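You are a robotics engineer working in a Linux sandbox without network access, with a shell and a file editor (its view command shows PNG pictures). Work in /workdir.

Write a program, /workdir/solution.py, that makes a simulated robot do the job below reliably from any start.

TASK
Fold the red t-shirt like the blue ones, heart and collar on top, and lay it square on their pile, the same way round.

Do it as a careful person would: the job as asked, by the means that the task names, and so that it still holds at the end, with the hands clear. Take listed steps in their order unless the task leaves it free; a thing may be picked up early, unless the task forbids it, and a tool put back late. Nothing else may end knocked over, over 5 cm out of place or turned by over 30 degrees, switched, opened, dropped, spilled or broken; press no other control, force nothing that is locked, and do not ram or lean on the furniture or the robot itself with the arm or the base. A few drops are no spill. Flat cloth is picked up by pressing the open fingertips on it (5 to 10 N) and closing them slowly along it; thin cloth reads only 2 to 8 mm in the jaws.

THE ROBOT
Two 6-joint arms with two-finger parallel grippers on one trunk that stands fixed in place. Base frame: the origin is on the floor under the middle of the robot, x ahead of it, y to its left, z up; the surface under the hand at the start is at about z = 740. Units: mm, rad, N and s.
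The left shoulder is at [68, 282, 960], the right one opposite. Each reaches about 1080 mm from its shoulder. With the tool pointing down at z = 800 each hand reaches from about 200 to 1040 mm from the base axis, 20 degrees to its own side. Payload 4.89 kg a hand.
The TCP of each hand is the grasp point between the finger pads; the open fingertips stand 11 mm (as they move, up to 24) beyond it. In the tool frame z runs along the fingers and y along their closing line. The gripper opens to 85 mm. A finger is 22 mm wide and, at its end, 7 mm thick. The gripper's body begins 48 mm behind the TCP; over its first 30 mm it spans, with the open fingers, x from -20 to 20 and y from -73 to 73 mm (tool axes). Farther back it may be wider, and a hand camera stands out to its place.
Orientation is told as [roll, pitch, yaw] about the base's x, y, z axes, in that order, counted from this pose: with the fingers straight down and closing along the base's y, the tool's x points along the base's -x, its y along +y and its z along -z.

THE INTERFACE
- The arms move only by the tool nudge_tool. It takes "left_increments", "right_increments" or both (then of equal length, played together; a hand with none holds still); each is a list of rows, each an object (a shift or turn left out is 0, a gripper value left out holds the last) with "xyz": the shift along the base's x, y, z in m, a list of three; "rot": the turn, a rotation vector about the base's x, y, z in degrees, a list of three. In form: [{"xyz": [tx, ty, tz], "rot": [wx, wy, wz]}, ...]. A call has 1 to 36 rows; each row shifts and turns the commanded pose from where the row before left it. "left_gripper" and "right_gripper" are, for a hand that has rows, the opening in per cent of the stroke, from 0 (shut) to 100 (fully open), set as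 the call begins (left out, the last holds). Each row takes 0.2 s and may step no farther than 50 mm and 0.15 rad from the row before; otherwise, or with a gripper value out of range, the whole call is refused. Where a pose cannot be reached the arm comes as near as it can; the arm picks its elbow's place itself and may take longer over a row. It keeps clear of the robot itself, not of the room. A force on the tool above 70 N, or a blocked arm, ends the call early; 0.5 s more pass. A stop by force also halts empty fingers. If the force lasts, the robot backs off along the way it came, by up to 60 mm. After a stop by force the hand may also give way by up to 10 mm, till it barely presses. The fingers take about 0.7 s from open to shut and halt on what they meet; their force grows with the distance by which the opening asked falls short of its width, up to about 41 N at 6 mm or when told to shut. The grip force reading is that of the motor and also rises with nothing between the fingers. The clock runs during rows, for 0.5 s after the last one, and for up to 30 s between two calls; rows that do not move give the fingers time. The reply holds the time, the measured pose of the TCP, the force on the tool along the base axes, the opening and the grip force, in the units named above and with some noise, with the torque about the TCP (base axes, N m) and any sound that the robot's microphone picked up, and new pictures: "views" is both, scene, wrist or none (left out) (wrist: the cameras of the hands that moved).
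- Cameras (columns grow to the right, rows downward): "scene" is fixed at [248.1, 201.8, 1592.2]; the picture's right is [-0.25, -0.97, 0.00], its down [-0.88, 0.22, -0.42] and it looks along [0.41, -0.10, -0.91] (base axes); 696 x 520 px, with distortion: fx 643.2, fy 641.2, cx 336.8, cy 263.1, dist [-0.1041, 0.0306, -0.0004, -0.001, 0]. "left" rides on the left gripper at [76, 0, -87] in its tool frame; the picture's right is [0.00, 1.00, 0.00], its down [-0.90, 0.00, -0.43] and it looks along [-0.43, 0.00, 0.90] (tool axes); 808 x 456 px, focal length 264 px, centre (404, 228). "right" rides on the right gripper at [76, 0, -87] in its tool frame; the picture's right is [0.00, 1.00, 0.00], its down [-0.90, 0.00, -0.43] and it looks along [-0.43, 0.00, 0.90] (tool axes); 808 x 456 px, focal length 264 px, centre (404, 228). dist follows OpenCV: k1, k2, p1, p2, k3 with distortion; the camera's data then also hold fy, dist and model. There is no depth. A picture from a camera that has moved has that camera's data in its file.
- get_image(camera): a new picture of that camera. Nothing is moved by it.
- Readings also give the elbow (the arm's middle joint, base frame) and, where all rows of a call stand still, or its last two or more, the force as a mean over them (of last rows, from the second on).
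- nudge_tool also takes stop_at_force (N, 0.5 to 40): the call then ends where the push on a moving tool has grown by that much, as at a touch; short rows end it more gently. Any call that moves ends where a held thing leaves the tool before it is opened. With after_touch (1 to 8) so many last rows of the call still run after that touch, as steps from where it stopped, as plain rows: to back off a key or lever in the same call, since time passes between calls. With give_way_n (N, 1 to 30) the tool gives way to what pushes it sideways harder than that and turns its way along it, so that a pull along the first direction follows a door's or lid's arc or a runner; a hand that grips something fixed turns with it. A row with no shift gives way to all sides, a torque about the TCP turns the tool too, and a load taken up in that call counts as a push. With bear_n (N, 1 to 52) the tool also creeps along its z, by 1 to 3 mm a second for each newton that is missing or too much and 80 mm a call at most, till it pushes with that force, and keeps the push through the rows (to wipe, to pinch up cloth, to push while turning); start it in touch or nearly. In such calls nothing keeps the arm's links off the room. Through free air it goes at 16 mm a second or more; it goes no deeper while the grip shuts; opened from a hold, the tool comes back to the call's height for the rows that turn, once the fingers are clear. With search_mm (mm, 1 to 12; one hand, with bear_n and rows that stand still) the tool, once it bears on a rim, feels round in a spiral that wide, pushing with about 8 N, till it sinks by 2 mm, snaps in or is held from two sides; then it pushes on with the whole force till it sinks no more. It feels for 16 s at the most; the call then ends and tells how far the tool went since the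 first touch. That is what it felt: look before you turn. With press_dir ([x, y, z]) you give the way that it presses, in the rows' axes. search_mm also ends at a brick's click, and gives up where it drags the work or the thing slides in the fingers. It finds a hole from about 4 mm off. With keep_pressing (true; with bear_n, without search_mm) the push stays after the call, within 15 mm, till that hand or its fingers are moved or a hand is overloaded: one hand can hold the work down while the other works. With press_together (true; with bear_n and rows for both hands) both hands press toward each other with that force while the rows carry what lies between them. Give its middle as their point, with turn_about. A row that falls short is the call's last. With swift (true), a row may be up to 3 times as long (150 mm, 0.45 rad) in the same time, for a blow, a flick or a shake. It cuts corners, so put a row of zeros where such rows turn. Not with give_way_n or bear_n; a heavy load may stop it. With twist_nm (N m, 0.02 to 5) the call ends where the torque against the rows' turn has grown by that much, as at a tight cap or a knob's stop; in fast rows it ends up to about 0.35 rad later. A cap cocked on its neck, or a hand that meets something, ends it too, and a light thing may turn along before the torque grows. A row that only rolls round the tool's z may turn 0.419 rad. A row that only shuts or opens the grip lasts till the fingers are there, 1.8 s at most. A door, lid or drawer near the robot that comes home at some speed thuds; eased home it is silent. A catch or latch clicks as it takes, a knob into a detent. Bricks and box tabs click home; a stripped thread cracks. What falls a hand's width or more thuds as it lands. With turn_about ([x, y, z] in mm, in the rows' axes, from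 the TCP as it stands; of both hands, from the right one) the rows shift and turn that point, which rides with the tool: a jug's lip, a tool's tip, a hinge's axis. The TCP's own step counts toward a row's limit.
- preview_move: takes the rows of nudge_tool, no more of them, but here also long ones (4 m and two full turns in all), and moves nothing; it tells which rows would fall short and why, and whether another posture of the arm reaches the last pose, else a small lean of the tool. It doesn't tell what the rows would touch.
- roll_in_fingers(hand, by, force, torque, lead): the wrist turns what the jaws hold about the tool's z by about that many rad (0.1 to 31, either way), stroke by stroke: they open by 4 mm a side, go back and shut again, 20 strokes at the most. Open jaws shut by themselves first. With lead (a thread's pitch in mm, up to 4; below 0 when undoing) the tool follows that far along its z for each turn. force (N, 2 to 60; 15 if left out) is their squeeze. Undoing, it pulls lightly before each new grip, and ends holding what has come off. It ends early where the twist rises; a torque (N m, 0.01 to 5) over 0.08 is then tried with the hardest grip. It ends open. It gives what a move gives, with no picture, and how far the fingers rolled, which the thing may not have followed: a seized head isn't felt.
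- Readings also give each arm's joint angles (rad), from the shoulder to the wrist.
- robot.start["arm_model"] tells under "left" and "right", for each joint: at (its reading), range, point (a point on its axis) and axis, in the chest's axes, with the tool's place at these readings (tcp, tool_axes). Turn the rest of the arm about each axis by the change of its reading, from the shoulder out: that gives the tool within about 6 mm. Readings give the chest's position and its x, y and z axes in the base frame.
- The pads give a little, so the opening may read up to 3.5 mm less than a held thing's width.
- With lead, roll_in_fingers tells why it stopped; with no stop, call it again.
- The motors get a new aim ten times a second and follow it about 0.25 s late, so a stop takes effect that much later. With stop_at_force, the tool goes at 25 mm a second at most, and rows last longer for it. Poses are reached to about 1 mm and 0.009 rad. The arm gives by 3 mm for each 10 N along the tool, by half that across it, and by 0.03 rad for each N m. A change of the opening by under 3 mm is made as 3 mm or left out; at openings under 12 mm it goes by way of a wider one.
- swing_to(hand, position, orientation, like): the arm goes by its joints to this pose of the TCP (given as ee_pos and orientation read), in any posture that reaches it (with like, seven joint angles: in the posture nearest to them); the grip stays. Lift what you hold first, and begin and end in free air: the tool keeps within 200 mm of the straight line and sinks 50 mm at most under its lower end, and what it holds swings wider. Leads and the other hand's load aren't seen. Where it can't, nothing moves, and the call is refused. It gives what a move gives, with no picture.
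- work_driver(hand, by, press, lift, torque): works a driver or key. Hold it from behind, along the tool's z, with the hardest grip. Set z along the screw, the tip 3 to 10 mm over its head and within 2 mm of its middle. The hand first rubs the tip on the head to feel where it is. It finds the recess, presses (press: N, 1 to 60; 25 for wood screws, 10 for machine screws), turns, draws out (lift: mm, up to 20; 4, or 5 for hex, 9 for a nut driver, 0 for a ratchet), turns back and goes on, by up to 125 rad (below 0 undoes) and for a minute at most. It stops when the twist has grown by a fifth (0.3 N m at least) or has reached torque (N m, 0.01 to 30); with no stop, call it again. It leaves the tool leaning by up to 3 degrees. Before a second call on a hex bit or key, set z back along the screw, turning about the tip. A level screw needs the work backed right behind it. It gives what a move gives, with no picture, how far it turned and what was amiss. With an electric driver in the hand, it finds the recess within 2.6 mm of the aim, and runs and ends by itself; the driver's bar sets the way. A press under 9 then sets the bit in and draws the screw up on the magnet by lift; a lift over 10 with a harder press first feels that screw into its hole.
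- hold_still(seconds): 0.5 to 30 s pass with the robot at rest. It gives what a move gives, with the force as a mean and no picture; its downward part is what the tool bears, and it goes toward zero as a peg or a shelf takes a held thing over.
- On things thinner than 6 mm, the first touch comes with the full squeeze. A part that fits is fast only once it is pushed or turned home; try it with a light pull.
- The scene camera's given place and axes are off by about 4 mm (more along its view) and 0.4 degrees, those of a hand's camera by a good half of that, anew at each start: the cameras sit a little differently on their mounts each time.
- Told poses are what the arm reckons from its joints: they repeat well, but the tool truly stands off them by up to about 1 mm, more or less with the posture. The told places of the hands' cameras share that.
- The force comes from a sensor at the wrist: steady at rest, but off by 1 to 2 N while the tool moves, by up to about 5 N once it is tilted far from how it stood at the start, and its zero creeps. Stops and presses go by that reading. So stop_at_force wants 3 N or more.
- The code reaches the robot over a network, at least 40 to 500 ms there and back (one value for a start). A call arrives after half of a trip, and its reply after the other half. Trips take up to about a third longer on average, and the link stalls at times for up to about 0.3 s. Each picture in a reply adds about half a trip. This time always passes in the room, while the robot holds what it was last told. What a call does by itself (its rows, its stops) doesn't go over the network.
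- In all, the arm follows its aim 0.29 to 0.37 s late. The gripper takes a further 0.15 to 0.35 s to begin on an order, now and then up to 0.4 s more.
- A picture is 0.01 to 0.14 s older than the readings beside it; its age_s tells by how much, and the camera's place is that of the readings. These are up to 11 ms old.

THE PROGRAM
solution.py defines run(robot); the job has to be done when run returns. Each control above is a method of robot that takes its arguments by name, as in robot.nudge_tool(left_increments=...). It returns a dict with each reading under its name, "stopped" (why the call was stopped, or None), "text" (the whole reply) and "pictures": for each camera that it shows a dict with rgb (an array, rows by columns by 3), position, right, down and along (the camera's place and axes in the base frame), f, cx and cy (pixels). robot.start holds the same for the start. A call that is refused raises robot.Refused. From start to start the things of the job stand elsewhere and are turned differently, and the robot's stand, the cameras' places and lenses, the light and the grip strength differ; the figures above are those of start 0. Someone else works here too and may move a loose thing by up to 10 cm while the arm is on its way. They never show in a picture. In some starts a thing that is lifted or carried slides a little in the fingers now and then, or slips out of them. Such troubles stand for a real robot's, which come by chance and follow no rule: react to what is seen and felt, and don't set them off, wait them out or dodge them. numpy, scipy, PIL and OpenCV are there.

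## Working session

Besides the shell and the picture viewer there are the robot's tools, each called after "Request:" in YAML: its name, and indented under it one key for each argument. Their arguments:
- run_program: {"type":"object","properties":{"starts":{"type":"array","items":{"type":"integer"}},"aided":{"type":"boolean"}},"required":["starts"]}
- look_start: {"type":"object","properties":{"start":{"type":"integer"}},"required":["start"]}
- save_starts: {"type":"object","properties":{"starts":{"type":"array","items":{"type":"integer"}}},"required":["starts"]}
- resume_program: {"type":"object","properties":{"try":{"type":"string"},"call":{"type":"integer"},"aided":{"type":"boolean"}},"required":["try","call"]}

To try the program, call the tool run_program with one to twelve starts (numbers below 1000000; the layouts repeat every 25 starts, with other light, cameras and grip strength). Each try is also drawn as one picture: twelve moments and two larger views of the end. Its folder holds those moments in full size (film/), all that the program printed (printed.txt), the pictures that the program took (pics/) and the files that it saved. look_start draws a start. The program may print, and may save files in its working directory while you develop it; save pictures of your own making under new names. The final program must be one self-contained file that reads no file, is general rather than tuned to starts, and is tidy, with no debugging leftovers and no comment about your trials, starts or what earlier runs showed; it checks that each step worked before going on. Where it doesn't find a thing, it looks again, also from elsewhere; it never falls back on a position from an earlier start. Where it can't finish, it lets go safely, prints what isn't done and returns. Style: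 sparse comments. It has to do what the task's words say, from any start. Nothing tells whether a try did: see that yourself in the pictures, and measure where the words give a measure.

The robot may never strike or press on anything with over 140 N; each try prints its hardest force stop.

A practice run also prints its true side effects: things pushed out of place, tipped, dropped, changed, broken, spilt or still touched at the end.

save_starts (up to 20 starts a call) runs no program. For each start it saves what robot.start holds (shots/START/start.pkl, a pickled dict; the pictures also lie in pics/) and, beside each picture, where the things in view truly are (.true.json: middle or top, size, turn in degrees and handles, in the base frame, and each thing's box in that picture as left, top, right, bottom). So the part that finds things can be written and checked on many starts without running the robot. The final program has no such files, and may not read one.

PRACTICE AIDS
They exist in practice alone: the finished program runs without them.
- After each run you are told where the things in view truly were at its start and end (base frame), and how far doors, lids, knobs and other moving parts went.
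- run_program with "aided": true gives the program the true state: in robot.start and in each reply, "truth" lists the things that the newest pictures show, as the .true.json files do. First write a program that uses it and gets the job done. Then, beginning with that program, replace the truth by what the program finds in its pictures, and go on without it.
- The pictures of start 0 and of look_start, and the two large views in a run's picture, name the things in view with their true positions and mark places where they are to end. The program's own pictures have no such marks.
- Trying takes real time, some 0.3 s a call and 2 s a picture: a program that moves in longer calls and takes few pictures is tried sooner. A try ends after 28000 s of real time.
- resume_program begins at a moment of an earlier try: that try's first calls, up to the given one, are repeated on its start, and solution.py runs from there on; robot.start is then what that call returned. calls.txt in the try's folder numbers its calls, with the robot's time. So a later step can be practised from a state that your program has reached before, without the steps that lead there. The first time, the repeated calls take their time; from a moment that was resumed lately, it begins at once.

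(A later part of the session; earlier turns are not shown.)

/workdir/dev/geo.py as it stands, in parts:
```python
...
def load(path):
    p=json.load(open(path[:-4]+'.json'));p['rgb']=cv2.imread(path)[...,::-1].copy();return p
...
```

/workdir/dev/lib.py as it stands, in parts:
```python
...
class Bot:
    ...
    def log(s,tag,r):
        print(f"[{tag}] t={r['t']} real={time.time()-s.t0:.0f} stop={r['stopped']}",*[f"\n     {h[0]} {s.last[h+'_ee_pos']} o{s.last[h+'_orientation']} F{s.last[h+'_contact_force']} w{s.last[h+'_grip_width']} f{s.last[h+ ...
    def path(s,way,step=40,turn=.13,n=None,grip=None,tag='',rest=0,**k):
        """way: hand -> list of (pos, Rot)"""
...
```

View /workdir/view/a.jpg

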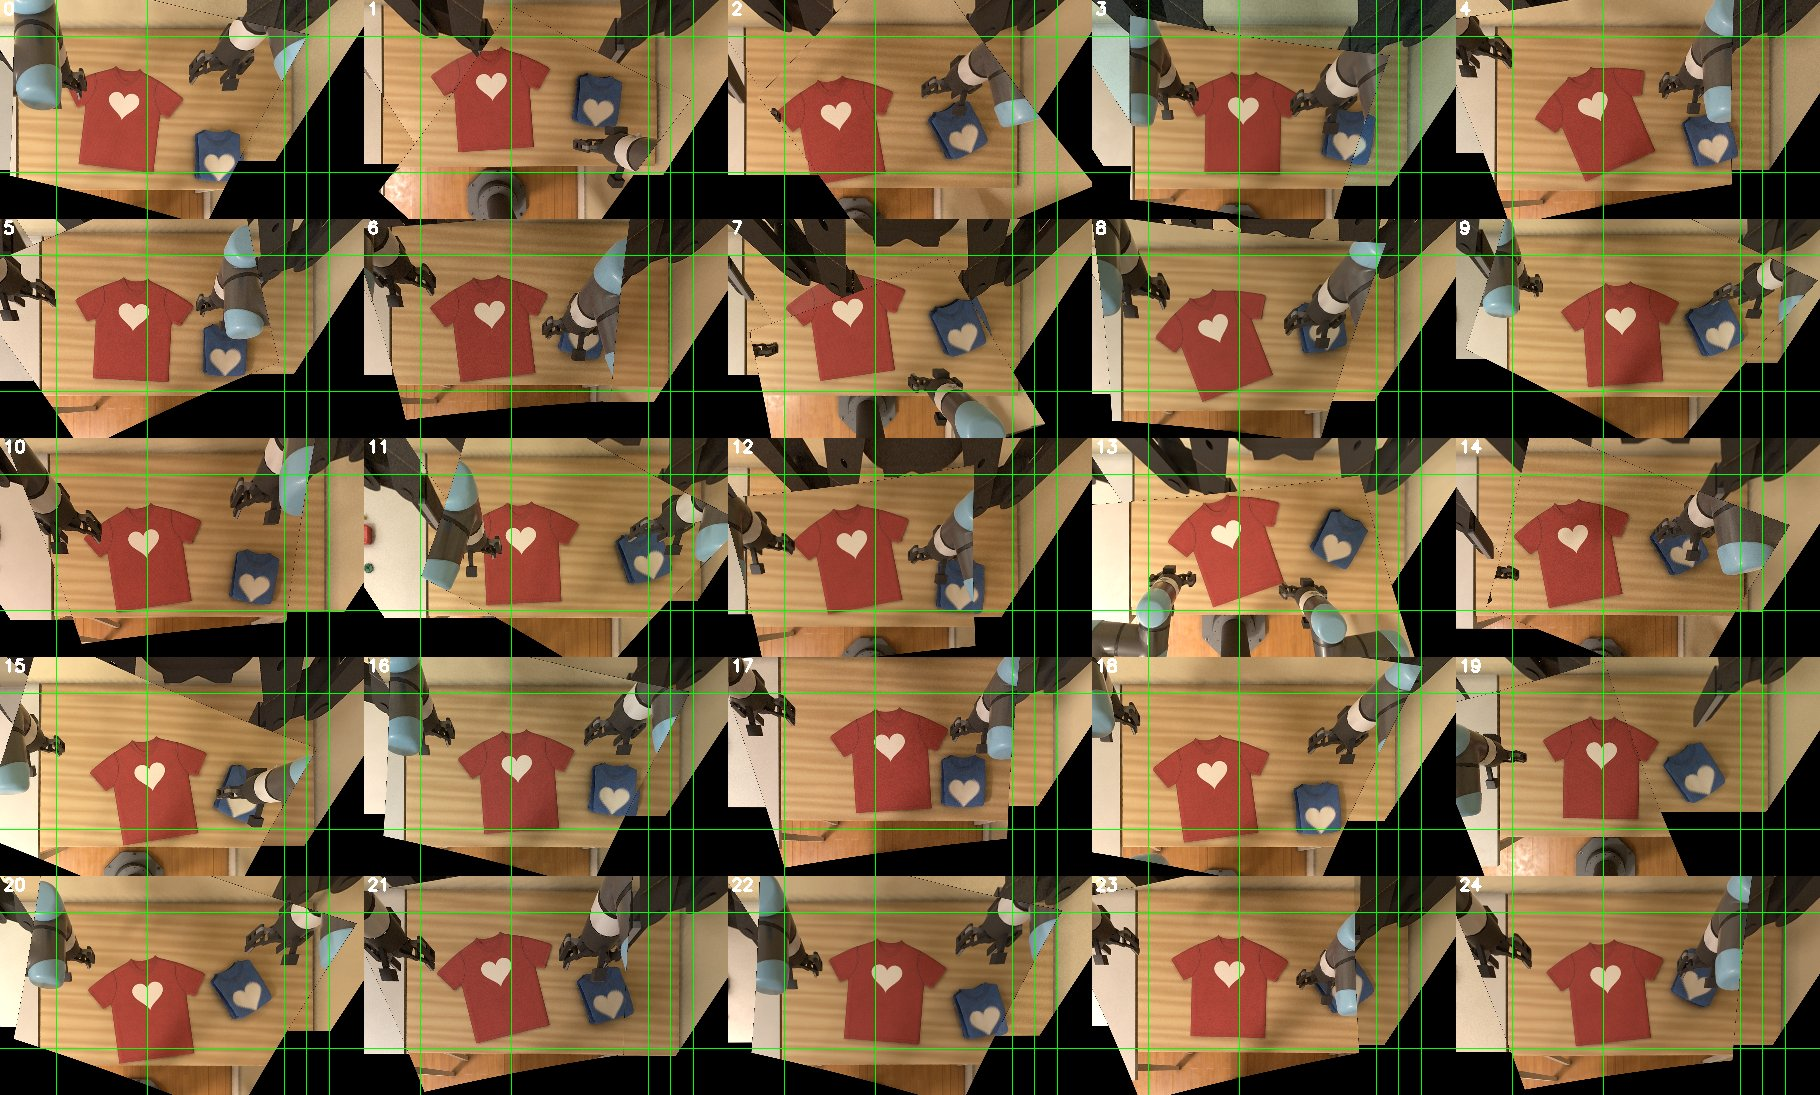

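```bash
mkdir -p /workdir/src && cd /workdir && cat > src/a_base.py <<'E'
"""Folds the red t-shirt and lays it on the pile of blue ones.

Each fold is made by pinching up the fold line with both hands, so that the flap hangs,
and laying the shirt down over it. The last fold is laid straight onto the pile.
Places on a shirt are (u, v): u toward the collar, v to the left, in mm.
"""
import cv2
import numpy as np
from scipy.spatial.transform import Rotation as Rot

HANDS = ('left', 'right')
SIDE = {'left': 1, 'right': -1}
TABLE = 740.0
TIP = 24.0
QUARTER = np.pi / 2


class Trouble(Exception):
    pass


class Frame:
    """A place and a direction on the table."""

    def __init__(self, centre, angle):
        self.centre = np.array(centre[:2], float)
        self.angle = float((angle + np.pi) % (2 * np.pi) - np.pi)
        c, s = np.cos(angle), np.sin(angle)
        self.axes = np.array([[c, s], [-s, c]])

    def __str__(self):
        return '(%.0f, %.0f) at %.1f deg' % (*self.centre, np.degrees(self.angle))

    def xy(self, uv):
        return self.centre + np.asarray(uv, float) @ self.axes

    def uv(self, xy):
        return (np.asarray(xy, float) - self.centre) @ self.axes.T

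    def moved(self, du=0.0, dv=0.0, turn=0.0):
        return Frame(self.xy((du, dv)), self.angle + turn)

    def apart(self, other, radius=200.0):
        turn = Frame((0, 0), self.angle - other.angle).angle
        return np.linalg.norm(self.centre - other.centre) + radius * abs(turn)

    def pose(self, u, v, height, yaw=0.0, lean=(0.0, 0.0)):
        """Fingertip place and tool turn; the hand's body leans toward +u, +v by lean (deg)."""
        tilt = Rot.from_rotvec(np.radians([-lean[1], lean[0], 0.0]))
        turn = Rot.from_euler('z', self.angle) * tilt * Rot.from_euler('z', yaw)
        return np.append(self.xy((u, v)), TABLE + height), turn


BASE = Frame((0, 0), 0)


# ---------------------------------------------------------------- arm geometry

UPPER_ARM, FOREARM = 425.0, 392.0
STRETCH = (215.0, 808.0)
LINK_RADII = np.array([100.0, 100.0, 62.0, 62.0, 62.0, 55.0])


def skeleton(hand, pose):
    """Distance from shoulder to wrist, and the points along the arm's links."""
    tip, turn = pose
    side = SIDE[hand]
    shoulder = np.array([60.0, 420.0 * side, 960.0])
    back = turn.apply([0.0, 0.0, 1.0])
    flange = tip + (242.0 + TIP) * back
    dx, dy, _ = flange - shoulder
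    heading = np.arctan2(dy, dx) + side * np.arcsin(min(1.0, 134.0 / np.hypot(dx, dy)))
    ahead = np.array([np.cos(heading), np.sin(heading), 0.0])
    across = np.array([-ahead[1], ahead[0], 0.0])
    offset = np.cross(across, back)
    wrist = flange - 99.7 * offset / np.linalg.norm(offset)
    out, up = (wrist - shoulder) @ ahead, wrist[2] - shoulder[2]
    stretch = np.hypot(out, up)
    cosine = (UPPER_ARM ** 2 + stretch ** 2 - FOREARM ** 2) / (2 * UPPER_ARM * stretch)
    rise = np.arctan2(up, out) + np.arccos(np.clip(cosine, -1, 1))
    elbow = shoulder + UPPER_ARM * (np.cos(rise) * ahead + [0, 0, np.sin(rise)])
    inward = -side * across
    return stretch, np.array([shoulder + 138 * inward, elbow + 138 * inward, elbow + 7 * inward,
                              wrist - 127 * inward, wrist, flange, tip])


def spare_reach(hand, pose):
    stretch = skeleton(hand, pose)[0]
    return min(stretch - STRETCH[0], STRETCH[1] - stretch)


def arm_gap(poses):
    share = np.linspace(0, 1, 11)[:, None, None]
    left, right = (skeleton(hand, poses[hand])[1] for hand in HANDS)
    left, right = (p[:-1] + share * np.diff(p, axis=0) for p in (left, right))
    gaps = np.linalg.norm(left[:, :, None, None] - right[None, None], axis=-1).min(axis=(0, 2))
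    return (gaps - LINK_RADII[:, None] - LINK_RADII).min()


def margin(stop):
    """How far (mm) a pair of poses is from being out of reach or from the arms meeting."""
    return min(arm_gap(stop), *(spare_reach(hand, stop[hand]) for hand in HANDS))


def between(start, end, step=45.0, turn_step=0.13):
    """Evenly spaced stops from start (left out) to end."""
    shifts = {h: end[h][0] - start[h][0] for h in end}
    turns = {h: (end[h][1] * start[h][1].inv()).as_rotvec() for h in end}
    count = max(max(np.linalg.norm(shifts[h]) / step, np.linalg.norm(turns[h]) / turn_step) for h in end)
    count = max(1, int(np.ceil(count - 1e-6)))
    return [{h: (start[h][0] + shifts[h] * k / count, Rot.from_rotvec(turns[h] * k / count) * start[h][1])
             for h in end} for k in range(1, count + 1)]


def route(start, stops, step=45.0):
    steps = []
    for stop in stops:
        steps += between(steps[-1] if steps else start, stop, step)
    return steps


def distance(first, second):
    return max(np.linalg.norm(first[h][0] - second[h][0]) for h in second)


def within_reach(hand, pose):
    """The pose, leant toward the arm's shoulder as far as it takes to reach it."""
    tip, turn = pose
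    toward = np.array([60.0, 420.0 * SIDE[hand]]) - tip[:2]
    axis = np.array([-toward[1], toward[0], 0.0]) / np.linalg.norm(toward)
    for lean in np.radians(np.arange(0, 51, 2.5)):
        leant = (tip, Rot.from_rotvec(axis * lean) * turn)
        if skeleton(hand, leant)[0] <= STRETCH[1]:
            break
    return leant


E
cat > src/b_arms.py <<'E'
# ---------------------------------------------------------------- motion

STILL = {'xyz': [0.0, 0.0, 0.0]}


class Arms:
    def __init__(self, robot):
        self.robot = robot
        self.state = dict(robot.start)

    def poses(self):
        poses = {}
        for hand in HANDS:
            turn = Rot.from_euler('xyz', self.state[hand + '_orientation'])
            poses[hand] = (np.array(self.state[hand + '_ee_pos']) - turn.apply([0, 0, TIP]), turn)
        return poses

    def width(self, hand):
        return self.state[hand + '_grip_width']

    def nudge(self, rows, grip=None, **options):
        options.update({hand + '_increments': rows[hand] for hand in rows})
        if grip is not None:
            options.update({hand + '_gripper': grip for hand in rows})
        reply = self.robot.nudge_tool(**options)
        self.state.update(reply)
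        log(self, reply)  #DEV
        return reply

    def wait(self, hands, count=1, **options):
        return self.nudge({hand: [STILL] * count for hand in hands}, **options)

    def move(self, stops, step=45.0, grip=None):
        """Goes through the stops; a step that the arms fall short of is passed over."""
        for _ in range(12):
            now = self.poses()
            steps = route(now, stops, step)
            steps, stops = steps[:36], steps[36:]
            rows = {hand: [] for hand in steps[0]}
            for before, after in zip([now] + steps, steps):
                for hand in rows:
                    (p0, r0), (p1, r1) = before[hand], after[hand]
                    shift = p1 - p0 + r1.apply([0, 0, TIP]) - r0.apply([0, 0, TIP])
                    rows[hand].append({'xyz': (shift / 1000).tolist(),
                                       'rot': np.degrees((r1 * r0.inv()).as_rotvec()).tolist()})
            reply = self.nudge(rows, grip)
            grip = None
            if reply['stopped']:
                raise Trouble(reply['stopped'])
            misses = [distance(self.poses(), s) for s in steps]
            if misses[-1] > 10:
                stops = steps[int(np.argmin(misses)) + 2:] + stops
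            if not stops:
                return misses[-1]
        raise Trouble('the arms cannot follow their way')

    def travel(self, goal, grip=None):
        """A move through free air: together, one after the other, or by way of the sides."""
        now = self.poses()
        goal = {**now, **goal}
        aside = {h: (np.array([540.0, 300.0 * SIDE[h], TABLE + 240]), goal[h][1]) for h in HANDS}
        ways = [[goal]]
        ways += [[{**now, h: goal[h]}, goal] for h in HANDS]
        ways += [[{**now, h: aside[h]}, {**goal, h: aside[h]}, goal] for h in HANDS]
        enough = min(0.0, arm_gap(now), arm_gap(goal)) - 1
        way = max(ways, key=lambda w: min(enough, *(arm_gap(s) for s in route(now, w))))
        steps = [{h: within_reach(h, s[h]) for h in HANDS} for s in route(now, way, 44.0)[:-1]]
        return self.move(steps + [goal], 46.0, grip)

    def pictures(self, views='both', hands=HANDS):
        return self.wait(hands, views=views)['pictures']


E
cat > dev/layouts.py <<'E'
import json,glob,numpy as np,os
def layout(n):
    T={}
    for f in sorted(glob.glob(f'/workdir/shots/{n%25}/pics/*.true.json')):
        for t in json.load(open(f))['things']:
            if t['name'].startswith('red t'): T['r']=t
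            elif 'blue' in t['name'] and t['centre'][2]>760: T['b']=t
    r=T['r'];b=T['b']
    oc=np.array(r['own_corners']);hem=(oc[0]+oc[1])/2;nk=np.array(r['neck']);ang=np.arctan2(*(nk-hem)[1::-1]);c=hem[:2]+225*np.array([np.cos(ang),np.sin(ang)])
    return (c,ang),(np.array(b['centre'][:2]),np.radians((b['yaw']+180)%180-90)),r['centre'][:2]
E
cat > src/d_plan.py <<'E'
# ---------------------------------------------------------------- planning

FOLD_V = 80.0
ENDS = {'collar': 180.0, 'hem': -208.0}
SIDE_TILT = 0.0


def along_line(frame, far, v, height, taut=0.0, tilt=0.0):
    """Both hands on a line along the shirt, the hand named far at the collar end."""
    ends = {h: ENDS['collar'] + taut if h == far else ENDS['hem'] - taut for h in HANDS}
    return {h: frame.pose(ends[h], v, height, lean=(0, tilt)) for h in HANDS}


def side_fold_stops(shirt, goal, far, side):
    """Hover, touch, lift, lay and leave for folding one side under, ending in the frame goal."""
    def at(frame, v, height, taut=2.0, tilt=0.0):
        return along_line(frame, far, side * v, height, taut, side * tilt)

    edge = FOLD_V
    return {'hover': at(shirt, edge, 110, 0), 'touch': at(shirt, edge, 6, 0),
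            'lift': [at(shirt, edge - 18, 35), at(shirt, edge - 140, 158), at(goal, edge - 185, 176)],
            'lay': [at(goal, edge - 140, 148), at(goal, edge - 62, 72), at(goal, edge - 25, 33, tilt=SIDE_TILT * 0.6),
                    at(goal, edge - 2, 13, tilt=SIDE_TILT)],
            'leave': [at(goal, edge + 6 + SIDE_TILT * 0.5, 45, tilt=SIDE_TILT), at(goal, edge + 8, 110)]}


def fold_margin(stops):
    keys = [stops['hover'], stops['touch'], *stops['lift'][1:], stops['lay'][-1], stops['leave'][-1]]
    return min(margin(stop) for stop in keys)


def plan_side_fold(shirt, side, second_to_come):
    """Picks the hands' ends and where the shirt is to lie afterwards; it may be drawn toward the fold."""
    pivot = np.array([ENDS['hem'], side * FOLD_V])
    shifts = np.arange(0, 261, 20) if second_to_come else [0]
    turns = np.arange(0, 25, 4) if second_to_come else [0]
    best = None
    for shift, turn, far in sorted(((s, t, h) for s in shifts for t in turns for h in HANDS),
                                   key=lambda c: c[0] + 6 * c[1] + 60 * (c[2] == 'right')):
        turned = Frame((0, 0), shirt.angle + side * np.radians(turn))
        place = shirt.xy(pivot + (0, side * shift))
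        place[0] = max(place[0], shirt.xy(pivot)[0])
        goal = Frame(place - turned.xy(pivot), turned.angle)
        stops = side_fold_stops(shirt, goal, far, side)
        if side > 0 and shift + turn > 0:
            stops['lift'][1] = side_fold_stops(goal, goal, far, side)['lift'][1] if shift < 120 else stops['lift'][1]
        spare = fold_margin(stops)
        if second_to_come and (best is None or spare > best[0]):
            spare = min(spare, max(fold_margin(side_fold_stops(goal, goal, h, -side)) for h in HANDS) - 6)
        if best is None or spare > best[0]:
            best = (spare, goal, stops, (shift, turn, far))
        if spare >= 0:
            break
    return best


E
cat > dev/t5.py <<'E'
import sys,time;sys.path.insert(0,'dev')
from layouts import *
exec(open('src/a_base.py').read()+open('src/d_plan.py').read())
for n in range(25):
    s,p,_=layout(n);F=Frame(*s);t=time.time()
    sp,G,st,k=plan_side_fold(F,1,True)
    sp2,G2,st2,k2=plan_side_fold(G,-1,False)
    print(n,F,'->',G,k,round(sp),k2[2],round(sp2),'%.1fs'%(time.time()-t),[round(margin(st[x])) for x in ('hover','touch')])
E
python3 dev/t5.py
```

```text
0 (646, 111) at -7.1 deg -> (670, 185) at 12.9 deg (np.int64(0), np.int64(20), 'left') -27 left -15 0.6s [-27, 13]
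1 (729, 93) at 3.4 deg -> (739, 214) at 19.4 deg (np.int64(60), np.int64(16), 'left') -32 left -16 0.7s [-32, -2]
2 (590, 157) at 10.2 deg -> (594, 203) at 22.2 deg (np.int64(0), np.int64(12), 'left') 4 left 10 0.1s [16, 41]
3 (618, -9) at -1.0 deg -> (628, 60) at 7.0 deg (np.int64(40), np.int64(8), 'left') 1 left 7 0.1s [16, 51]
4 (641, 19) at 23.8 deg -> (640, 34) at 27.8 deg (np.int64(0), np.int64(4), 'left') 4 left 34 0.0s [132, 152]
5 (671, 67) at -3.0 deg -> (686, 111) at 9.0 deg (np.int64(0), np.int64(12), 'left') -26 left -17 0.6s [-26, 15]
6 (682, 81) at 7.0 deg -> (688, 167) at 19.0 deg (np.int64(40), np.int64(12), 'left') 2 left 14 0.2s [10, 46]
7 (691, 112) at 8.3 deg -> (696, 174) at 24.3 deg (np.int64(0), np.int64(16), 'left') 1 left 27 0.1s [6, 42]
8 (634, 94) at 21.0 deg -> (634, 94) at 21.0 deg (np.int64(0), np.int64(0), 'left') 26 left 55 0.0s [86, 107]
9 (660, -76) at 4.1 deg -> (669, 101) at 24.1 deg (np.int64(100), np.int64(20), 'left') 0 left 28 0.4s [30, 44]
10 (644, 2) at 8.1 deg -> (647, 77) at 12.1 deg (np.int64(60), np.int64(4), 'left') 0 left 21 0.1s [49, 80]
11 (667, -37) at 2.4 deg -> (677, 115) at 26.4 deg (np.int64(60), np.int64(24), 'left') 1 left 29 0.3s [18, 42]
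12 (635, 94) at 11.2 deg -> (635, 94) at 11.2 deg (np.int64(0), np.int64(0), 'left') 9 left 15 0.0s [41, 70]
13 (679, 28) at 19.2 deg -> (676, 93) at 31.2 deg (np.int64(20), np.int64(12), 'left') 0 left 29 0.1s [91, 112]
14 (661, 120) at 11.1 deg -> (663, 135) at 15.1 deg (np.int64(0), np.int64(4), 'left') 6 left 12 0.0s [28, 59]
15 (585, -21) at 9.7 deg -> (585, -21) at 9.7 deg (np.int64(0), np.int64(0), 'left') 1 left 28 0.0s [84, 108]
16 (621, -27) at 4.4 deg -> (625, 48) at 8.4 deg (np.int64(60), np.int64(4), 'left') 3 left 18 0.1s [45, 76]
17 (694, -64) at 3.6 deg -> (703, 128) at 27.6 deg (np.int64(100), np.int64(24), 'left') -17 left 10 0.7s [3, 17]
18 (591, 114) at 7.7 deg -> (594, 129) at 11.7 deg (np.int64(0), np.int64(4), 'left') 1 left 7 0.0s [25, 52]
19 (683, 20) at -1.1 deg -> (700, 131) at 22.9 deg (np.int64(20), np.int64(24), 'left') -19 left 9 0.7s [-19, 11]
20 (582, -12) at 7.9 deg -> (582, -12) at 7.9 deg (np.int64(0), np.int64(0), 'left') 7 left 34 0.0s [73, 98]
21 (678, 56) at 14.4 deg -> (679, 122) at 26.4 deg (np.int64(20), np.int64(12), 'left') 2 left 29 0.1s [56, 85]
22 (652, -37) at -4.5 deg -> (679, 122) at 11.5 deg (np.int64(100), np.int64(16), 'left') -13 left -6 0.7s [-13, 14]
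23 (668, 61) at -1.1 deg -> (684, 121) at 14.9 deg (np.int64(0), np.int64(16), 'left') -17 left 10 0.6s [-17, 23]
24 (658, -21) at 6.3 deg -> (662, 72) at 30.3 deg (np.int64(0), np.int64(24), 'left') 3 left 32 0.2s [39, 67]
```

```bash
cd /workdir && cat > dev/t6.py <<'E'
import sys,time;sys.path.insert(0,'dev')
from layouts import *
exec(open('src/a_base.py').read())
for h in (62,130,200,265):
    out=[]
    for lean in (0,15,30,45,60,70,80,90):
        r=700
        while skeleton('left',Frame((60,420),-.8).pose(r,0,h,lean=(-lean,0)))[0]<812: r+=2
        sk=skeleton('left',Frame((60,420),-.8).pose(r,0,h,lean=(-lean,0)))[1]
        out.append((lean,r,round(sk[3][2]-740)))
    print(h,out)
# best lean direction
for h in (62,265):
  best=[]
  for az in (-30,-20,-10,0,10,20,30):
    for lean in (45,60,75):
        r=900;l=(-lean*np.cos(np.radians(az)),lean*np.sin(np.radians(az)))
        while skeleton('left',Frame((60,420),-.8).pose(r,0,h,lean=l))[0]<812: r+=2
        best.append((az,lean,r))
  print(h,best)
E
python3 dev/t6.py
```

```text
62 [(0, 916, 328), (15, 984, 293), (30, 1042, 243), (45, 1082, 180), (60, 1096, 109), (70, 1092, 59), (80, 1076, 10), (90, 1048, -38)]
130 [(0, 904, 396), (15, 976, 361), (30, 1038, 311), (45, 1082, 248), (60, 1102, 177), (70, 1102, 127), (80, 1090, 78), (90, 1068, 30)]
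200 [(0, 884, 466), (15, 960, 431), (30, 1026, 381), (45, 1076, 318), (60, 1104, 247), (70, 1108, 197), (80, 1100, 148), (90, 1082, 100)]
265 [(0, 862, 531), (15, 940, 496), (30, 1010, 446), (45, 1066, 383), (60, 1098, 312), (70, 1106, 262), (80, 1104, 213), (90, 1088, 165)]
62 [(-30, 45, 1054), (-30, 60, 1062), (-30, 75, 1044), (-20, 45, 1068), (-20, 60, 1080), (-20, 75, 1066), (-10, 45, 1078), (-10, 60, 1092), (-10, 75, 1080), (0, 45, 1082), (0, 60, 1096), (0, 75, 1086), (10, 45, 1080), (10, 60, 1094), (10, 75, 1082), (20, 45, 1074), (20, 60, 1086), (20, 75, 1070), (30, 45, 1062), (30, 60, 1072), (30, 75, 1052)]
265 [(-30, 45, 1038), (-30, 60, 1064), (-30, 75, 1066), (-20, 45, 1052), (-20, 60, 1082), (-20, 75, 1088), (-10, 45, 1062), (-10, 60, 1094), (-10, 75, 1102), (0, 45, 1066), (0, 60, 1098), (0, 75, 1106), (10, 45, 1064), (10, 60, 1096), (10, 75, 1102), (20, 45, 1056), (20, 60, 1088), (20, 75, 1092), (30, 45, 1044), (30, 60, 1072), (30, 75, 1072)]
```

```bash
cd /workdir && python3 - <<'E'
import re
s=open('src/a_base.py').read()
s=s.replace("np.arange(0, 51, 2.5)","np.arange(0, 61, 2.5)").replace("STRETCH = (215.0, 808.0)","STRETCH = (215.0, 810.0)")
open('src/a_base.py','w').write(s)
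E
cat > src/d_plan.py <<'E'
# ---------------------------------------------------------------- planning

FOLD_V = {'collar': 80.0, 'hem': 80.0}
ENDS = {'collar': 180.0, 'hem': -208.0}
SIDE_TILT = 0.0


def side_fold_stops(shirt, goal, far, side):
    """The stops for folding one side under, so that the shirt ends in the frame goal."""
    ends = {h: 'collar' if h == far else 'hem' for h in HANDS}

    def at(frame, inward, height, taut=2.0, apart=0.0, tilt=0.0):
        return {h: frame.pose(ENDS[e] + np.sign(ENDS[e]) * taut, side * (FOLD_V[e] - inward), height,
                              lean=(0, SIDE[h] * apart + side * tilt)) for h, e in ends.items()}

    return {'hover': at(shirt, 0, 100, 0, 12), 'touch': at(shirt, 0, 6, 0),
            'lift': [at(shirt, 18, 35), at(goal, 135, 158, apart=12), at(goal, 185, 178, apart=12)],
            'lay': [at(goal, 140, 148, apart=10), at(goal, 62, 72, apart=4), at(goal, 25, 33, tilt=SIDE_TILT * 0.6),
                    at(goal, 0, 13, tilt=SIDE_TILT)],
            'leave': [at(goal, -6 - SIDE_TILT * 0.5, 45, tilt=SIDE_TILT), at(goal, -8, 100, apart=12)]}


def fold_margin(stops):
    keys = [stops['hover'], stops['touch'], *stops['lift'][1:], stops['lay'][-1], *stops['leave']]
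    return min(margin(stop) for stop in keys)


def plan_side_fold(shirt, side, other_to_come):
    """Picks each hand's end of the shirt, and how far to draw and turn it to keep it within reach."""
    pivot = np.array([ENDS['hem'], side * FOLD_V['hem']])
    best = None
    options = [(s, t, h) for s in range(0, 261, 20) for t in range(0, 25, 4) for h in HANDS]
    for shift, turn, far in sorted(options, key=lambda o: o[0] + 6 * o[1] + 60 * (o[2] == 'right')):
        if shift + turn and not other_to_come:
            continue
        turned = Frame((0, 0), shirt.angle + side * np.radians(turn))
        place = shirt.xy(pivot + (0, side * shift))
        place[0] = max(place[0], shirt.xy(pivot)[0])
        goal = Frame(place - turned.xy(pivot), turned.angle)
        stops = side_fold_stops(shirt, goal, far, side)
        spare = fold_margin(stops)
        if other_to_come and (best is None or spare > best[0]):
            spare = min(spare, max(fold_margin(side_fold_stops(goal, goal, h, -side)) for h in HANDS) - 6)
        if best is None or spare > best[0]:
            best = (spare, goal, stops, (shift, turn, far))
        if spare >= 0:
            break
    return best


E
cat > dev/devlog.py <<'E'
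import time
T0 = time.time()
NCALL = [0]
TAG = ['']
def log(arms, r):
    NCALL[0] += 1
    s = arms.state
    extra = [l for l in r['text'].split('\n') if any(k in l for k in ('reach', 'short', 'sound', 'thud', 'meet'))]
    print('#%d %s t=%.1f/%.0f %s' % (NCALL[0], TAG[0], r['t'], time.time() - T0, r['stopped'] or ''),
          *['| %s %s Fz%.1f w%.1f' % (h[0], np.round(s[h + '_ee_pos']).astype(int).tolist(), s[h + '_contact_force'][2], s[h + '_grip_width']) for h in HANDS], *extra)
    if r.get('truth') and r.get('pictures'): arms.truth = r['truth']
def tag(t): TAG[0] = t
SAVED = {}
def keep(name, pics, **more):
    import pickle
    pickle.dump({'pictures': pics, **more}, open('k_%s.pkl' % name, 'wb'))


E
cat > dev/e5.py <<'E'
def things(a): return a.truth['things'] if isinstance(a.truth,dict) else a.truth
def red(a): return [t for t in things(a) if t['name'].startswith('red t')][0]
def blue(a): return max([t for t in things(a) if 'blue' in t['name']],key=lambda t:t['centre'][2])
YAW={'left':-QUARTER,'right':QUARTER}
def look(a,F,name):
    tag('look'); a.travel({h:within_reach(h,F.pose(0,115*SIDE[h],260,YAW[h])) for h in HANDS},grip=45)
    p=a.pictures(); keep(name,p,truth=a.truth); print(name,red(a))
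def look_pile(a,P,name):
    tag('lookpile'); a.travel({'left':BASE.pose(560,260,240,YAW['left']),'right':P.pose(0,60,290,YAW['right'])})
    p=a.pictures(hands=['right']); keep(name,p,truth=a.truth); print(name,things(a))
def pinch(a,hs,name):
    tag(name); a.wait(hs,5,bear_n=7); r=a.wait(hs,3,grip=0,bear_n=7,views='wrist'); keep(name,r['pictures'])
def fold(a,F,side,more,name):
    sp,G,st,k=plan_side_fold(F,side,more); print('plan',F,G,k,sp)
    tag('hover'); a.travel(st['hover'],grip=45); keep(name+'hover',a.pictures('wrist'))
    a.move([st['touch']]); pinch(a,HANDS,name+'pinch')
    tag('lift'); a.move(st['lift'],25); keep(name+'top',a.pictures('wrist'))
    tag('lay'); a.move(st['lay'],18); a.wait(HANDS,grip=22); tag('leave'); a.move(st['leave'],30)
    return G
def run(robot):
    global SIDE_TILT
    a=Arms(robot); a.truth=robot.start['truth']; t=red(a)
    key=min(CENTRES,key=lambda k:np.linalg.norm(np.array(CENTRES[k])-t['centre'][:2]))
    V=dict(fc=80,fh=80,tilt=0,cv=64,pl=0,pr=0,liftu=0,spread=2,roll=0,cu=-7); V.update(VARIANTS[key]); print('variant',key,V)
    FOLD_V.update(collar=V['fc'],hem=V['fh']); SIDE_TILT=V['tilt']
    oc=np.array(t['own_corners']);hem=(oc[0]+oc[1])/2;n=np.array(t['neck']);ang=np.arctan2(*(n-hem)[1::-1]);F=Frame(hem,ang).moved(225)
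    look(a,F,'flat')
    G=fold(a,F,1,True,'f1')
    look(a,G,'half')
    t=red(a); oc=np.array(t['own_corners']); n=np.array(t['neck']); d=n[:2]-oc[1,:2]
    F=Frame(n,np.arctan2(d[1],d[0])-np.arctan2(166,434)).moved(-209)
    fold(a,F,-1,False,'f2')
    pc=PILES[key]; P=Frame(pc[:2],np.radians(pc[2]))
    look_pile(a,P,'pile'); b=blue(a); P=Frame(b['centre'],np.radians((b['yaw']+180)%180-90)); print('pile',P)
    look(a,F,'strip')
    t=red(a); n=np.array(t['neck']); cs=np.array(t['corners'])[:,:2]; hem=cs[np.argsort(F.uv(cs)[:,0])[:2]].mean(0); d=n[:2]-hem
    F=Frame(n,np.arctan2(d[1],d[0])).moved(-209); print('strip frame',F)
    PL={'left':V['pl'],'right':-V['pr']}
    def cr(Fm,u,h,out=0,roll=0): return {x:Fm.pose(u,SIDE[x]*(V['cv']+out),h,YAW[x],(0,PL[x]+(roll if x=='left' else 0))) for x in HANDS}
    def reach(stop): return {x:within_reach(x,stop[x]) for x in stop}
    tag('hover3'); a.travel(cr(F,V['cu'],100,15),grip=50); keep('f3hover',a.pictures('wrist'))
    a.move([cr(F,V['cu'],40),cr(F,V['cu'],11)]); pinch(a,HANDS,'f3pinch')
    s=V['spread']; ro=V['roll']; top=42
    tag('lift3'); a.move([reach(x) for x in (cr(F,V['cu']+V['liftu']*.15,40,s),cr(F,V['cu']+V['liftu'],200,s,ro),cr(F,V['cu']+V['liftu'],238+top,s,ro))],25); keep('f3top',a.pictures('both'))
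    short=0
    while spare_reach('left',reach(cr(P,118-short,225+top,s,ro))['left'])<0: short+=4
    print('short',short)
    tag('carry'); a.move([reach(x) for x in route(a.poses(),[cr(P,118-short,238+top,s,ro)],24)],25); a.wait(HANDS,3); keep('f3over',a.pictures('both'))
    way=[(118-short,225),(92-short,200),(30-short*.9,145),(-22-short*.55,90),(-72-short*.15,45),(-98,20)]
    tag('lay3'); a.move([reach(cr(P,u,h+top,s,ro*(h>60))) for u,h in way],18); keep('f3laid',a.pictures('wrist'))
    a.wait(HANDS,grip=28)
    now=a.poses(); back={h:(now[h][0]+now[h][1].apply([0,0,30])+np.append(P.axes[0]*-8,8),now[h][1]) for h in HANDS}
    tag('leave3'); a.move([back,reach({h:(back[h][0]+np.append(P.axes[1]*(40 if h=='left' else 0),80),back[h][1]) for h in HANDS})],30)
    look_pile(a,P,'end')
    cs=P.uv(np.array(red(a)['corners'])[:,:2]); print('END',key,'corners',cs.round().tolist(),'neck',P.uv(red(a)['neck'][:2]).round(),'own',P.uv(np.array(red(a)['own_corners'])[:,:2]).round().tolist(),'top',red(a)['top_z'])
VARIANTS={13:{},24:dict(pl=20),11:dict(pl=30,cv=62),1:dict(tilt=20,cv=62),9:dict(fc=78,fh=78,cv=54,pl=20),0:dict(cv=54,pl=10,pr=8),18:dict(liftu=130),
 12:dict(roll=30),5:dict(spread=6),2:dict(spread=-2),17:dict(tilt=35,cv=56,pl=15),23:dict(fc=72,fh=82,cv=60,pl=10)}
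E
cat > dev/consts.py <<'E'
import sys;sys.path.insert(0,'/workdir/dev')
from layouts import *
print('CENTRES =',{n:tuple(layout(n)[2]) for n in range(25)})
print('PILES =',{n:(*layout(n)[1][0].tolist(),round(float(np.degrees(layout(n)[1][1])))) for n in range(25)})
E
python3 dev/consts.py > dev/consts_out.py; cat src/a_base.py dev/devlog.py src/b_arms.py src/d_plan.py dev/consts_out.py dev/e5.py > solution.py; python3 dev/t5.py
cat > dev/fake.py <<'E'
import sys,pickle,json,glob,numpy as np,os
sys.path.insert(0,'/workdir/dev')
from scipy.spatial.transform import Rotation as Rot
import importlib.util
spec=importlib.util.spec_from_file_location('sol','/workdir/solution.py');S=importlib.util.module_from_spec(spec);spec.loader.exec_module(S)
class Fake:
    def __init__(s,n):
        s.start=pickle.load(open(f'/workdir/shots/{n}/start.pkl','rb'));T={}
        for f in sorted(glob.glob(f'/workdir/shots/{n}/pics/*.true.json')):
            for t in json.load(open(f))['things']: T[t['name']+str(t['centre'][2])]=t
        s.start['truth']=list(T.values());s.st=dict(s.start);s.worst=(999,)
    def nudge_tool(s,**k):
        n=max(len(k.get(h+'_increments',[])) for h in S.HANDS);assert 1<=n<=36
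        for i in range(n):
            for h in S.HANDS:
                if h+'_increments' not in k: continue
                r=k[h+'_increments'][i];d=np.array(r.get('xyz',[0,0,0]))*1000;w=np.radians(r.get('rot',[0,0,0]))
                assert np.linalg.norm(d)<=50 and np.linalg.norm(w)<=.15,(d,w)
                s.st[h+'_ee_pos']=(np.array(s.st[h+'_ee_pos'])+d).tolist();s.st[h+'_orientation']=(Rot.from_rotvec(w)*Rot.from_euler('xyz',s.st[h+'_orientation'])).as_euler('xyz').tolist()
            a=S.Arms(s);a.state=s.st;p=a.poses();m=(round(S.arm_gap(p)),*[round(S.spare_reach(h,p[h])) for h in S.HANDS])
            if min(m)<s.worst[0]: s.worst=(min(m),m,S.TAG[0])
            y=S.skeleton('right',p['right'])[1][2:,1].min()
            if y<getattr(s,'miny',(0,))[0]: s.miny=(round(y),S.TAG[0])
        s.st['t']+=.2*n+.5
        return {**s.st,'stopped':None,'text':'','pictures':{}}
if __name__=='__main__':
    import io,contextlib
    os.chdir('/tmp')
    for n in map(int,sys.argv[1:]):
        f=Fake(n);o=io.StringIO()
        with contextlib.redirect_stdout(o): S.run(f)
        print(n,f.worst,f.miny,f.miny[0]-S.PILES[n][1],round(f.st['t']),[l for l in o.getvalue().split('\n') if l.startswith('short')])
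E
python3 dev/fake.py 13 24 11 1 9 0 18 12 5 2 17 23
```

```text
0 (646, 111) at -7.1 deg -> (663, 154) at 4.9 deg (0, 12, 'left') 9 left 15 0.1s [14, 13]
1 (729, 93) at 3.4 deg -> (738, 185) at 27.4 deg (0, 24, 'left') -2 left 6 0.7s [40, -2]
2 (590, 157) at 10.2 deg -> (590, 157) at 10.2 deg (0, 0, 'left') 27 left 40 0.0s [66, 41]
3 (618, -9) at -1.0 deg -> (618, -9) at -1.0 deg (0, 0, 'left') 9 left 12 0.0s [88, 51]
4 (641, 19) at 23.8 deg -> (641, 19) at 23.8 deg (0, 0, 'left') 27 left 33 0.0s [187, 152]
5 (671, 67) at -3.0 deg -> (677, 81) at 1.0 deg (0, 4, 'left') 4 left 10 0.0s [34, 15]
6 (682, 81) at 7.0 deg -> (682, 81) at 7.0 deg (0, 0, 'left') 1 left 7 0.0s [82, 46]
7 (691, 112) at 8.3 deg -> (691, 112) at 8.3 deg (0, 0, 'left') 7 left 13 0.0s [76, 42]
8 (634, 94) at 21.0 deg -> (634, 94) at 21.0 deg (0, 0, 'left') 63 left 69 0.0s [155, 107]
9 (660, -76) at 4.1 deg -> (660, 44) at 4.1 deg (120, 0, 'left') 2 left 8 0.2s [63, 46]
10 (644, 2) at 8.1 deg -> (644, 22) at 8.1 deg (20, 0, 'left') 7 left 13 0.0s [121, 80]
11 (667, -37) at 2.4 deg -> (667, 63) at 2.4 deg (100, 0, 'left') 5 left 11 0.2s [66, 42]
12 (635, 94) at 11.2 deg -> (635, 94) at 11.2 deg (0, 0, 'left') 52 left 58 0.0s [107, 70]
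13 (679, 28) at 19.2 deg -> (679, 44) at 23.2 deg (0, 4, 'left') 3 left 9 0.0s [136, 114]
14 (661, 120) at 11.1 deg -> (661, 120) at 11.1 deg (0, 0, 'left') 39 left 45 0.0s [93, 59]
15 (585, -21) at 9.7 deg -> (585, -21) at 9.7 deg (0, 0, 'left') 36 left 42 0.0s [158, 108]
16 (621, -27) at 4.4 deg -> (621, -27) at 4.4 deg (0, 0, 'left') 3 left 3 0.0s [119, 76]
17 (694, -64) at 3.6 deg -> (694, 116) at 3.6 deg (180, 0, 'left') 4 left 10 0.3s [35, 19]
18 (591, 114) at 7.7 deg -> (591, 114) at 7.7 deg (0, 0, 'left') 37 left 51 0.0s [79, 52]
19 (683, 20) at -1.1 deg -> (690, 115) at 2.9 deg (80, 4, 'left') 5 left 12 0.1s [53, 11]
20 (582, -12) at 7.9 deg -> (582, -12) at 7.9 deg (0, 0, 'left') 42 left 48 0.0s [145, 98]
21 (678, 56) at 14.4 deg -> (678, 75) at 14.4 deg (20, 0, 'left') 7 left 13 0.0s [126, 85]
22 (652, -37) at -4.5 deg -> (652, -37) at -4.5 deg (0, 0, 'right') 2 right 8 0.1s [40, 20]
23 (668, 61) at -1.1 deg -> (668, 61) at -1.1 deg (0, 0, 'left') 1 left 7 0.0s [47, 23]
24 (658, -21) at 6.3 deg -> (658, 39) at 6.3 deg (60, 0, 'left') 3 left 9 0.1s [94, 67]
13 (-4, (135, -4, 217), 'leave') (-603, 'carry') -164.0 76 ['short 76']
24 (-13, (72, 203, -13), 'lift') (-594, 'lay3') -176.0 75 ['short 52']
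11 (-10, (83, 217, -10), 'lift') (-693, 'leave3') -129.0 77 ['short 48']
1 (-85, (94, -85, 240), 'leave') (-541, 'carry') -185.0 77 ['short 0']
9 (-2, (-2, 239, 254), 'hover3') (-630, 'leave3') -159.0 75 ['short 0']
0 (-25, (-25, 82, 171), 'lift') (-496, 'lay3') -197.0 75 ['short 0']
18 (-6, (-6, 143, 28), 'leave3') (-495, 'lay3') -163.0 75 ['short 0']
12 (0, (0, 122, 41), 'leave3') (-525, 'lay3') -170.0 75 ['short 0']
5 (0, (0, 65, 227), 'lift') (-511, 'carry') -178.0 74 ['short 0']
2 (-42, (-42, 47, 146), 'leave3') (-537, 'leave3') -184.0 76 ['short 0']
17 (-53, (-53, 29, 79), 'leave') (-536, 'carry') -159.0 76 ['short 0']
23 (0, (10, 0, 119), 'carry') (-606, 'leave3') -184.0 76 ['short 0']
```

```bash
cd /workdir && python3 - <<'E'
s=open('dev/e5.py').read()
s=s.replace("""    while spare_reach('left',reach(cr(P,118-short,225+top,s,ro))['left'])<0: short+=4
""","""    to=P.uv((60,420))-(110,64); to/=np.linalg.norm(to)
    def Q(k): return P.moved(*(to*short*k))
    while spare_reach('left',reach(cr(Q(1),118,225+top,s,ro))['left'])<0: short+=4
""").replace("cr(P,118-short,238+top,s,ro)","cr(Q(1),118,238+top,s,ro)")
s=s.replace("way=[(118-short,225),(92-short,200),(30-short*.9,145),(-22-short*.55,90),(-72-short*.15,45),(-98,20)]","way=[(1,118,225),(1,92,200),(.9,30,145),(.55,-22,90),(.15,-72,45),(0,-98,20)]")
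s=s.replace("reach(cr(P,u,h+top,s,ro*(h>60))) for u,h in way","reach(cr(Q(k),u,h+top,s,ro*(h>60))) for k,u,h in way")
open('dev/e5.py','w').write(s)
E
cat src/a_base.py dev/devlog.py src/b_arms.py src/d_plan.py dev/consts_out.py dev/e5.py > solution.py
python3 - <<'E'
import sys;sys.path.insert(0,'/workdir/dev')
import os;os.chdir('/tmp')
from fake import *
import io,contextlib
f=Fake(2);orig=f.nudge_tool
def nt(**k):
    r=orig(**k);a=S.Arms(f);a.state=f.st;p=a.poses()
    if S.TAG[0] in('lay3','leave3','carry'): sys.stderr.write(f"{S.TAG[0]} {round(S.arm_gap(p))} {[S.skeleton(h,p[h])[1][3:].round().tolist() for h in S.HANDS]}\n")
    return r
f.nudge_tool=nt
with contextlib.redirect_stdout(io.StringIO()): S.run(f)
E
```

```text
carry 11 [[[629.0, -49.0, 1265.0], [549.0, -148.0, 1265.0], [625.0, -210.0, 1282.0], [656.0, -244.0, 1020.0]], [[600.0, -470.0, 1286.0], [613.0, -344.0, 1286.0], [712.0, -355.0, 1286.0], [712.0, -355.0, 1020.0]]]
carry 11 [[[629.0, -49.0, 1265.0], [549.0, -148.0, 1265.0], [625.0, -210.0, 1282.0], [656.0, -244.0, 1020.0]], [[600.0, -470.0, 1286.0], [613.0, -344.0, 1286.0], [712.0, -355.0, 1286.0], [712.0, -355.0, 1020.0]]]
carry 11 [[[629.0, -49.0, 1265.0], [549.0, -148.0, 1265.0], [625.0, -210.0, 1282.0], [656.0, -244.0, 1020.0]], [[600.0, -470.0, 1286.0], [613.0, -344.0, 1286.0], [712.0, -355.0, 1286.0], [712.0, -355.0, 1020.0]]]
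lay3 -41 [[[505.0, -186.0, 1068.0], [404.0, -262.0, 1068.0], [464.0, -342.0, 1068.0], [464.0, -342.0, 802.0]], [[381.0, -536.0, 1068.0], [427.0, -417.0, 1068.0], [520.0, -453.0, 1068.0], [520.0, -453.0, 802.0]]]
lay3 -41 [[[505.0, -186.0, 1068.0], [404.0, -262.0, 1068.0], [464.0, -342.0, 1068.0], [464.0, -342.0, 802.0]], [[381.0, -536.0, 1068.0], [427.0, -417.0, 1068.0], [520.0, -453.0, 1068.0], [520.0, -453.0, 802.0]]]
lay3 -41 [[[505.0, -186.0, 1068.0], [404.0, -262.0, 1068.0], [464.0, -342.0, 1068.0], [464.0, -342.0, 802.0]], [[381.0, -536.0, 1068.0], [427.0, -417.0, 1068.0], [520.0, -453.0, 1068.0], [520.0, -453.0, 802.0]]]
leave3 -13 [[[480.0, -154.0, 1186.0], [379.0, -230.0, 1186.0], [438.0, -310.0, 1186.0], [438.0, -310.0, 920.0]], [[373.0, -537.0, 1186.0], [420.0, -419.0, 1186.0], [513.0, -456.0, 1186.0], [513.0, -456.0, 920.0]]]
```

```bash
cd /workdir && cat >> src/a_base.py <<'E'
def eased(stop):
    """Two poses side by side, the left hand leant away as far as the wrists and its reach ask."""
    tip, turn = stop['left']
    away = tip - stop['right'][0]
    axis = np.array([-away[1], away[0], 0.0]) / np.linalg.norm(away[:2])
    right = within_reach('right', stop['right'])
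    for lean in np.radians(np.arange(0, 41, 2.5)):
        pair = {'left': within_reach('left', (tip, Rot.from_rotvec(axis * lean) * turn)), 'right': right}
        if arm_gap(pair) >= 0:
            break
    return pair


E
python3 - <<'E'
s=open('/workdir/dev/e5.py').read()
s=s.replace("def reach(stop): return {x:within_reach(x,stop[x]) for x in stop}","reach=eased")
s=s.replace("""    tag('carry'); a.move([reach(x) for x in route(a.poses(),[cr(Q(1),118,238+top,s,ro)],24)],25)""","""    tag('carry'); a.move([reach(x) for x in route(cr(F,V['cu']+V['liftu'],238+top,s,ro),[cr(Q(1),118,238+top,s,ro)],50)],25)""")
open('/workdir/dev/e5.py','w').write(s)
E
cat src/a_base.py dev/devlog.py src/b_arms.py src/d_plan.py dev/consts_out.py dev/e5.py > solution.py; python3 dev/fake.py 13 24 11 1 9 0 18 12 5 2 17 23 4 19 14
```

```text
13 (-4, (135, -4, 217), 'leave') (-590, 'carry') -151.0 75 ['short 72']
24 (-13, (72, 203, -13), 'lift') (-584, 'carry') -166.0 74 ['short 48']
11 (-10, (83, 217, -10), 'lift') (-693, 'leave3') -129.0 76 ['short 16']
1 (-85, (94, -85, 240), 'leave') (-541, 'carry') -185.0 77 ['short 0']
9 (-2, (-2, 239, 254), 'hover3') (-630, 'leave3') -159.0 74 ['short 0']
0 (-25, (-25, 82, 171), 'lift') (-496, 'lay3') -197.0 75 ['short 0']
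18 (1, (1, 53, 220), 'lay3') (-495, 'lay3') -163.0 75 ['short 0']
12 (0, (0, 122, 41), 'leave3') (-525, 'lay3') -170.0 76 ['short 0']
5 (0, (0, 65, 227), 'lift') (-511, 'carry') -178.0 74 ['short 0']
2 (1, (1, 46, 184), 'carry') (-537, 'leave3') -184.0 76 ['short 0']
17 (-53, (-53, 29, 79), 'leave') (-536, 'carry') -159.0 76 ['short 0']
23 (0, (10, 0, 116), 'carry') (-606, 'leave3') -184.0 76 ['short 0']
Traceback (most recent call last):
  File "/workdir/dev/fake.py", line 31, in <module>
    with contextlib.redirect_stdout(o): S.run(f)
                                        ~~~~~^^^
  File "/workdir/solution.py", line 317, in run
    V=dict(fc=80,fh=80,tilt=0,cv=64,pl=0,pr=0,liftu=0,spread=2,roll=0,cu=-7); V.update(VARIANTS[key]); print('variant',key,V)
                                                                                       ~~~~~~~~^^^^^
KeyError: 4
```

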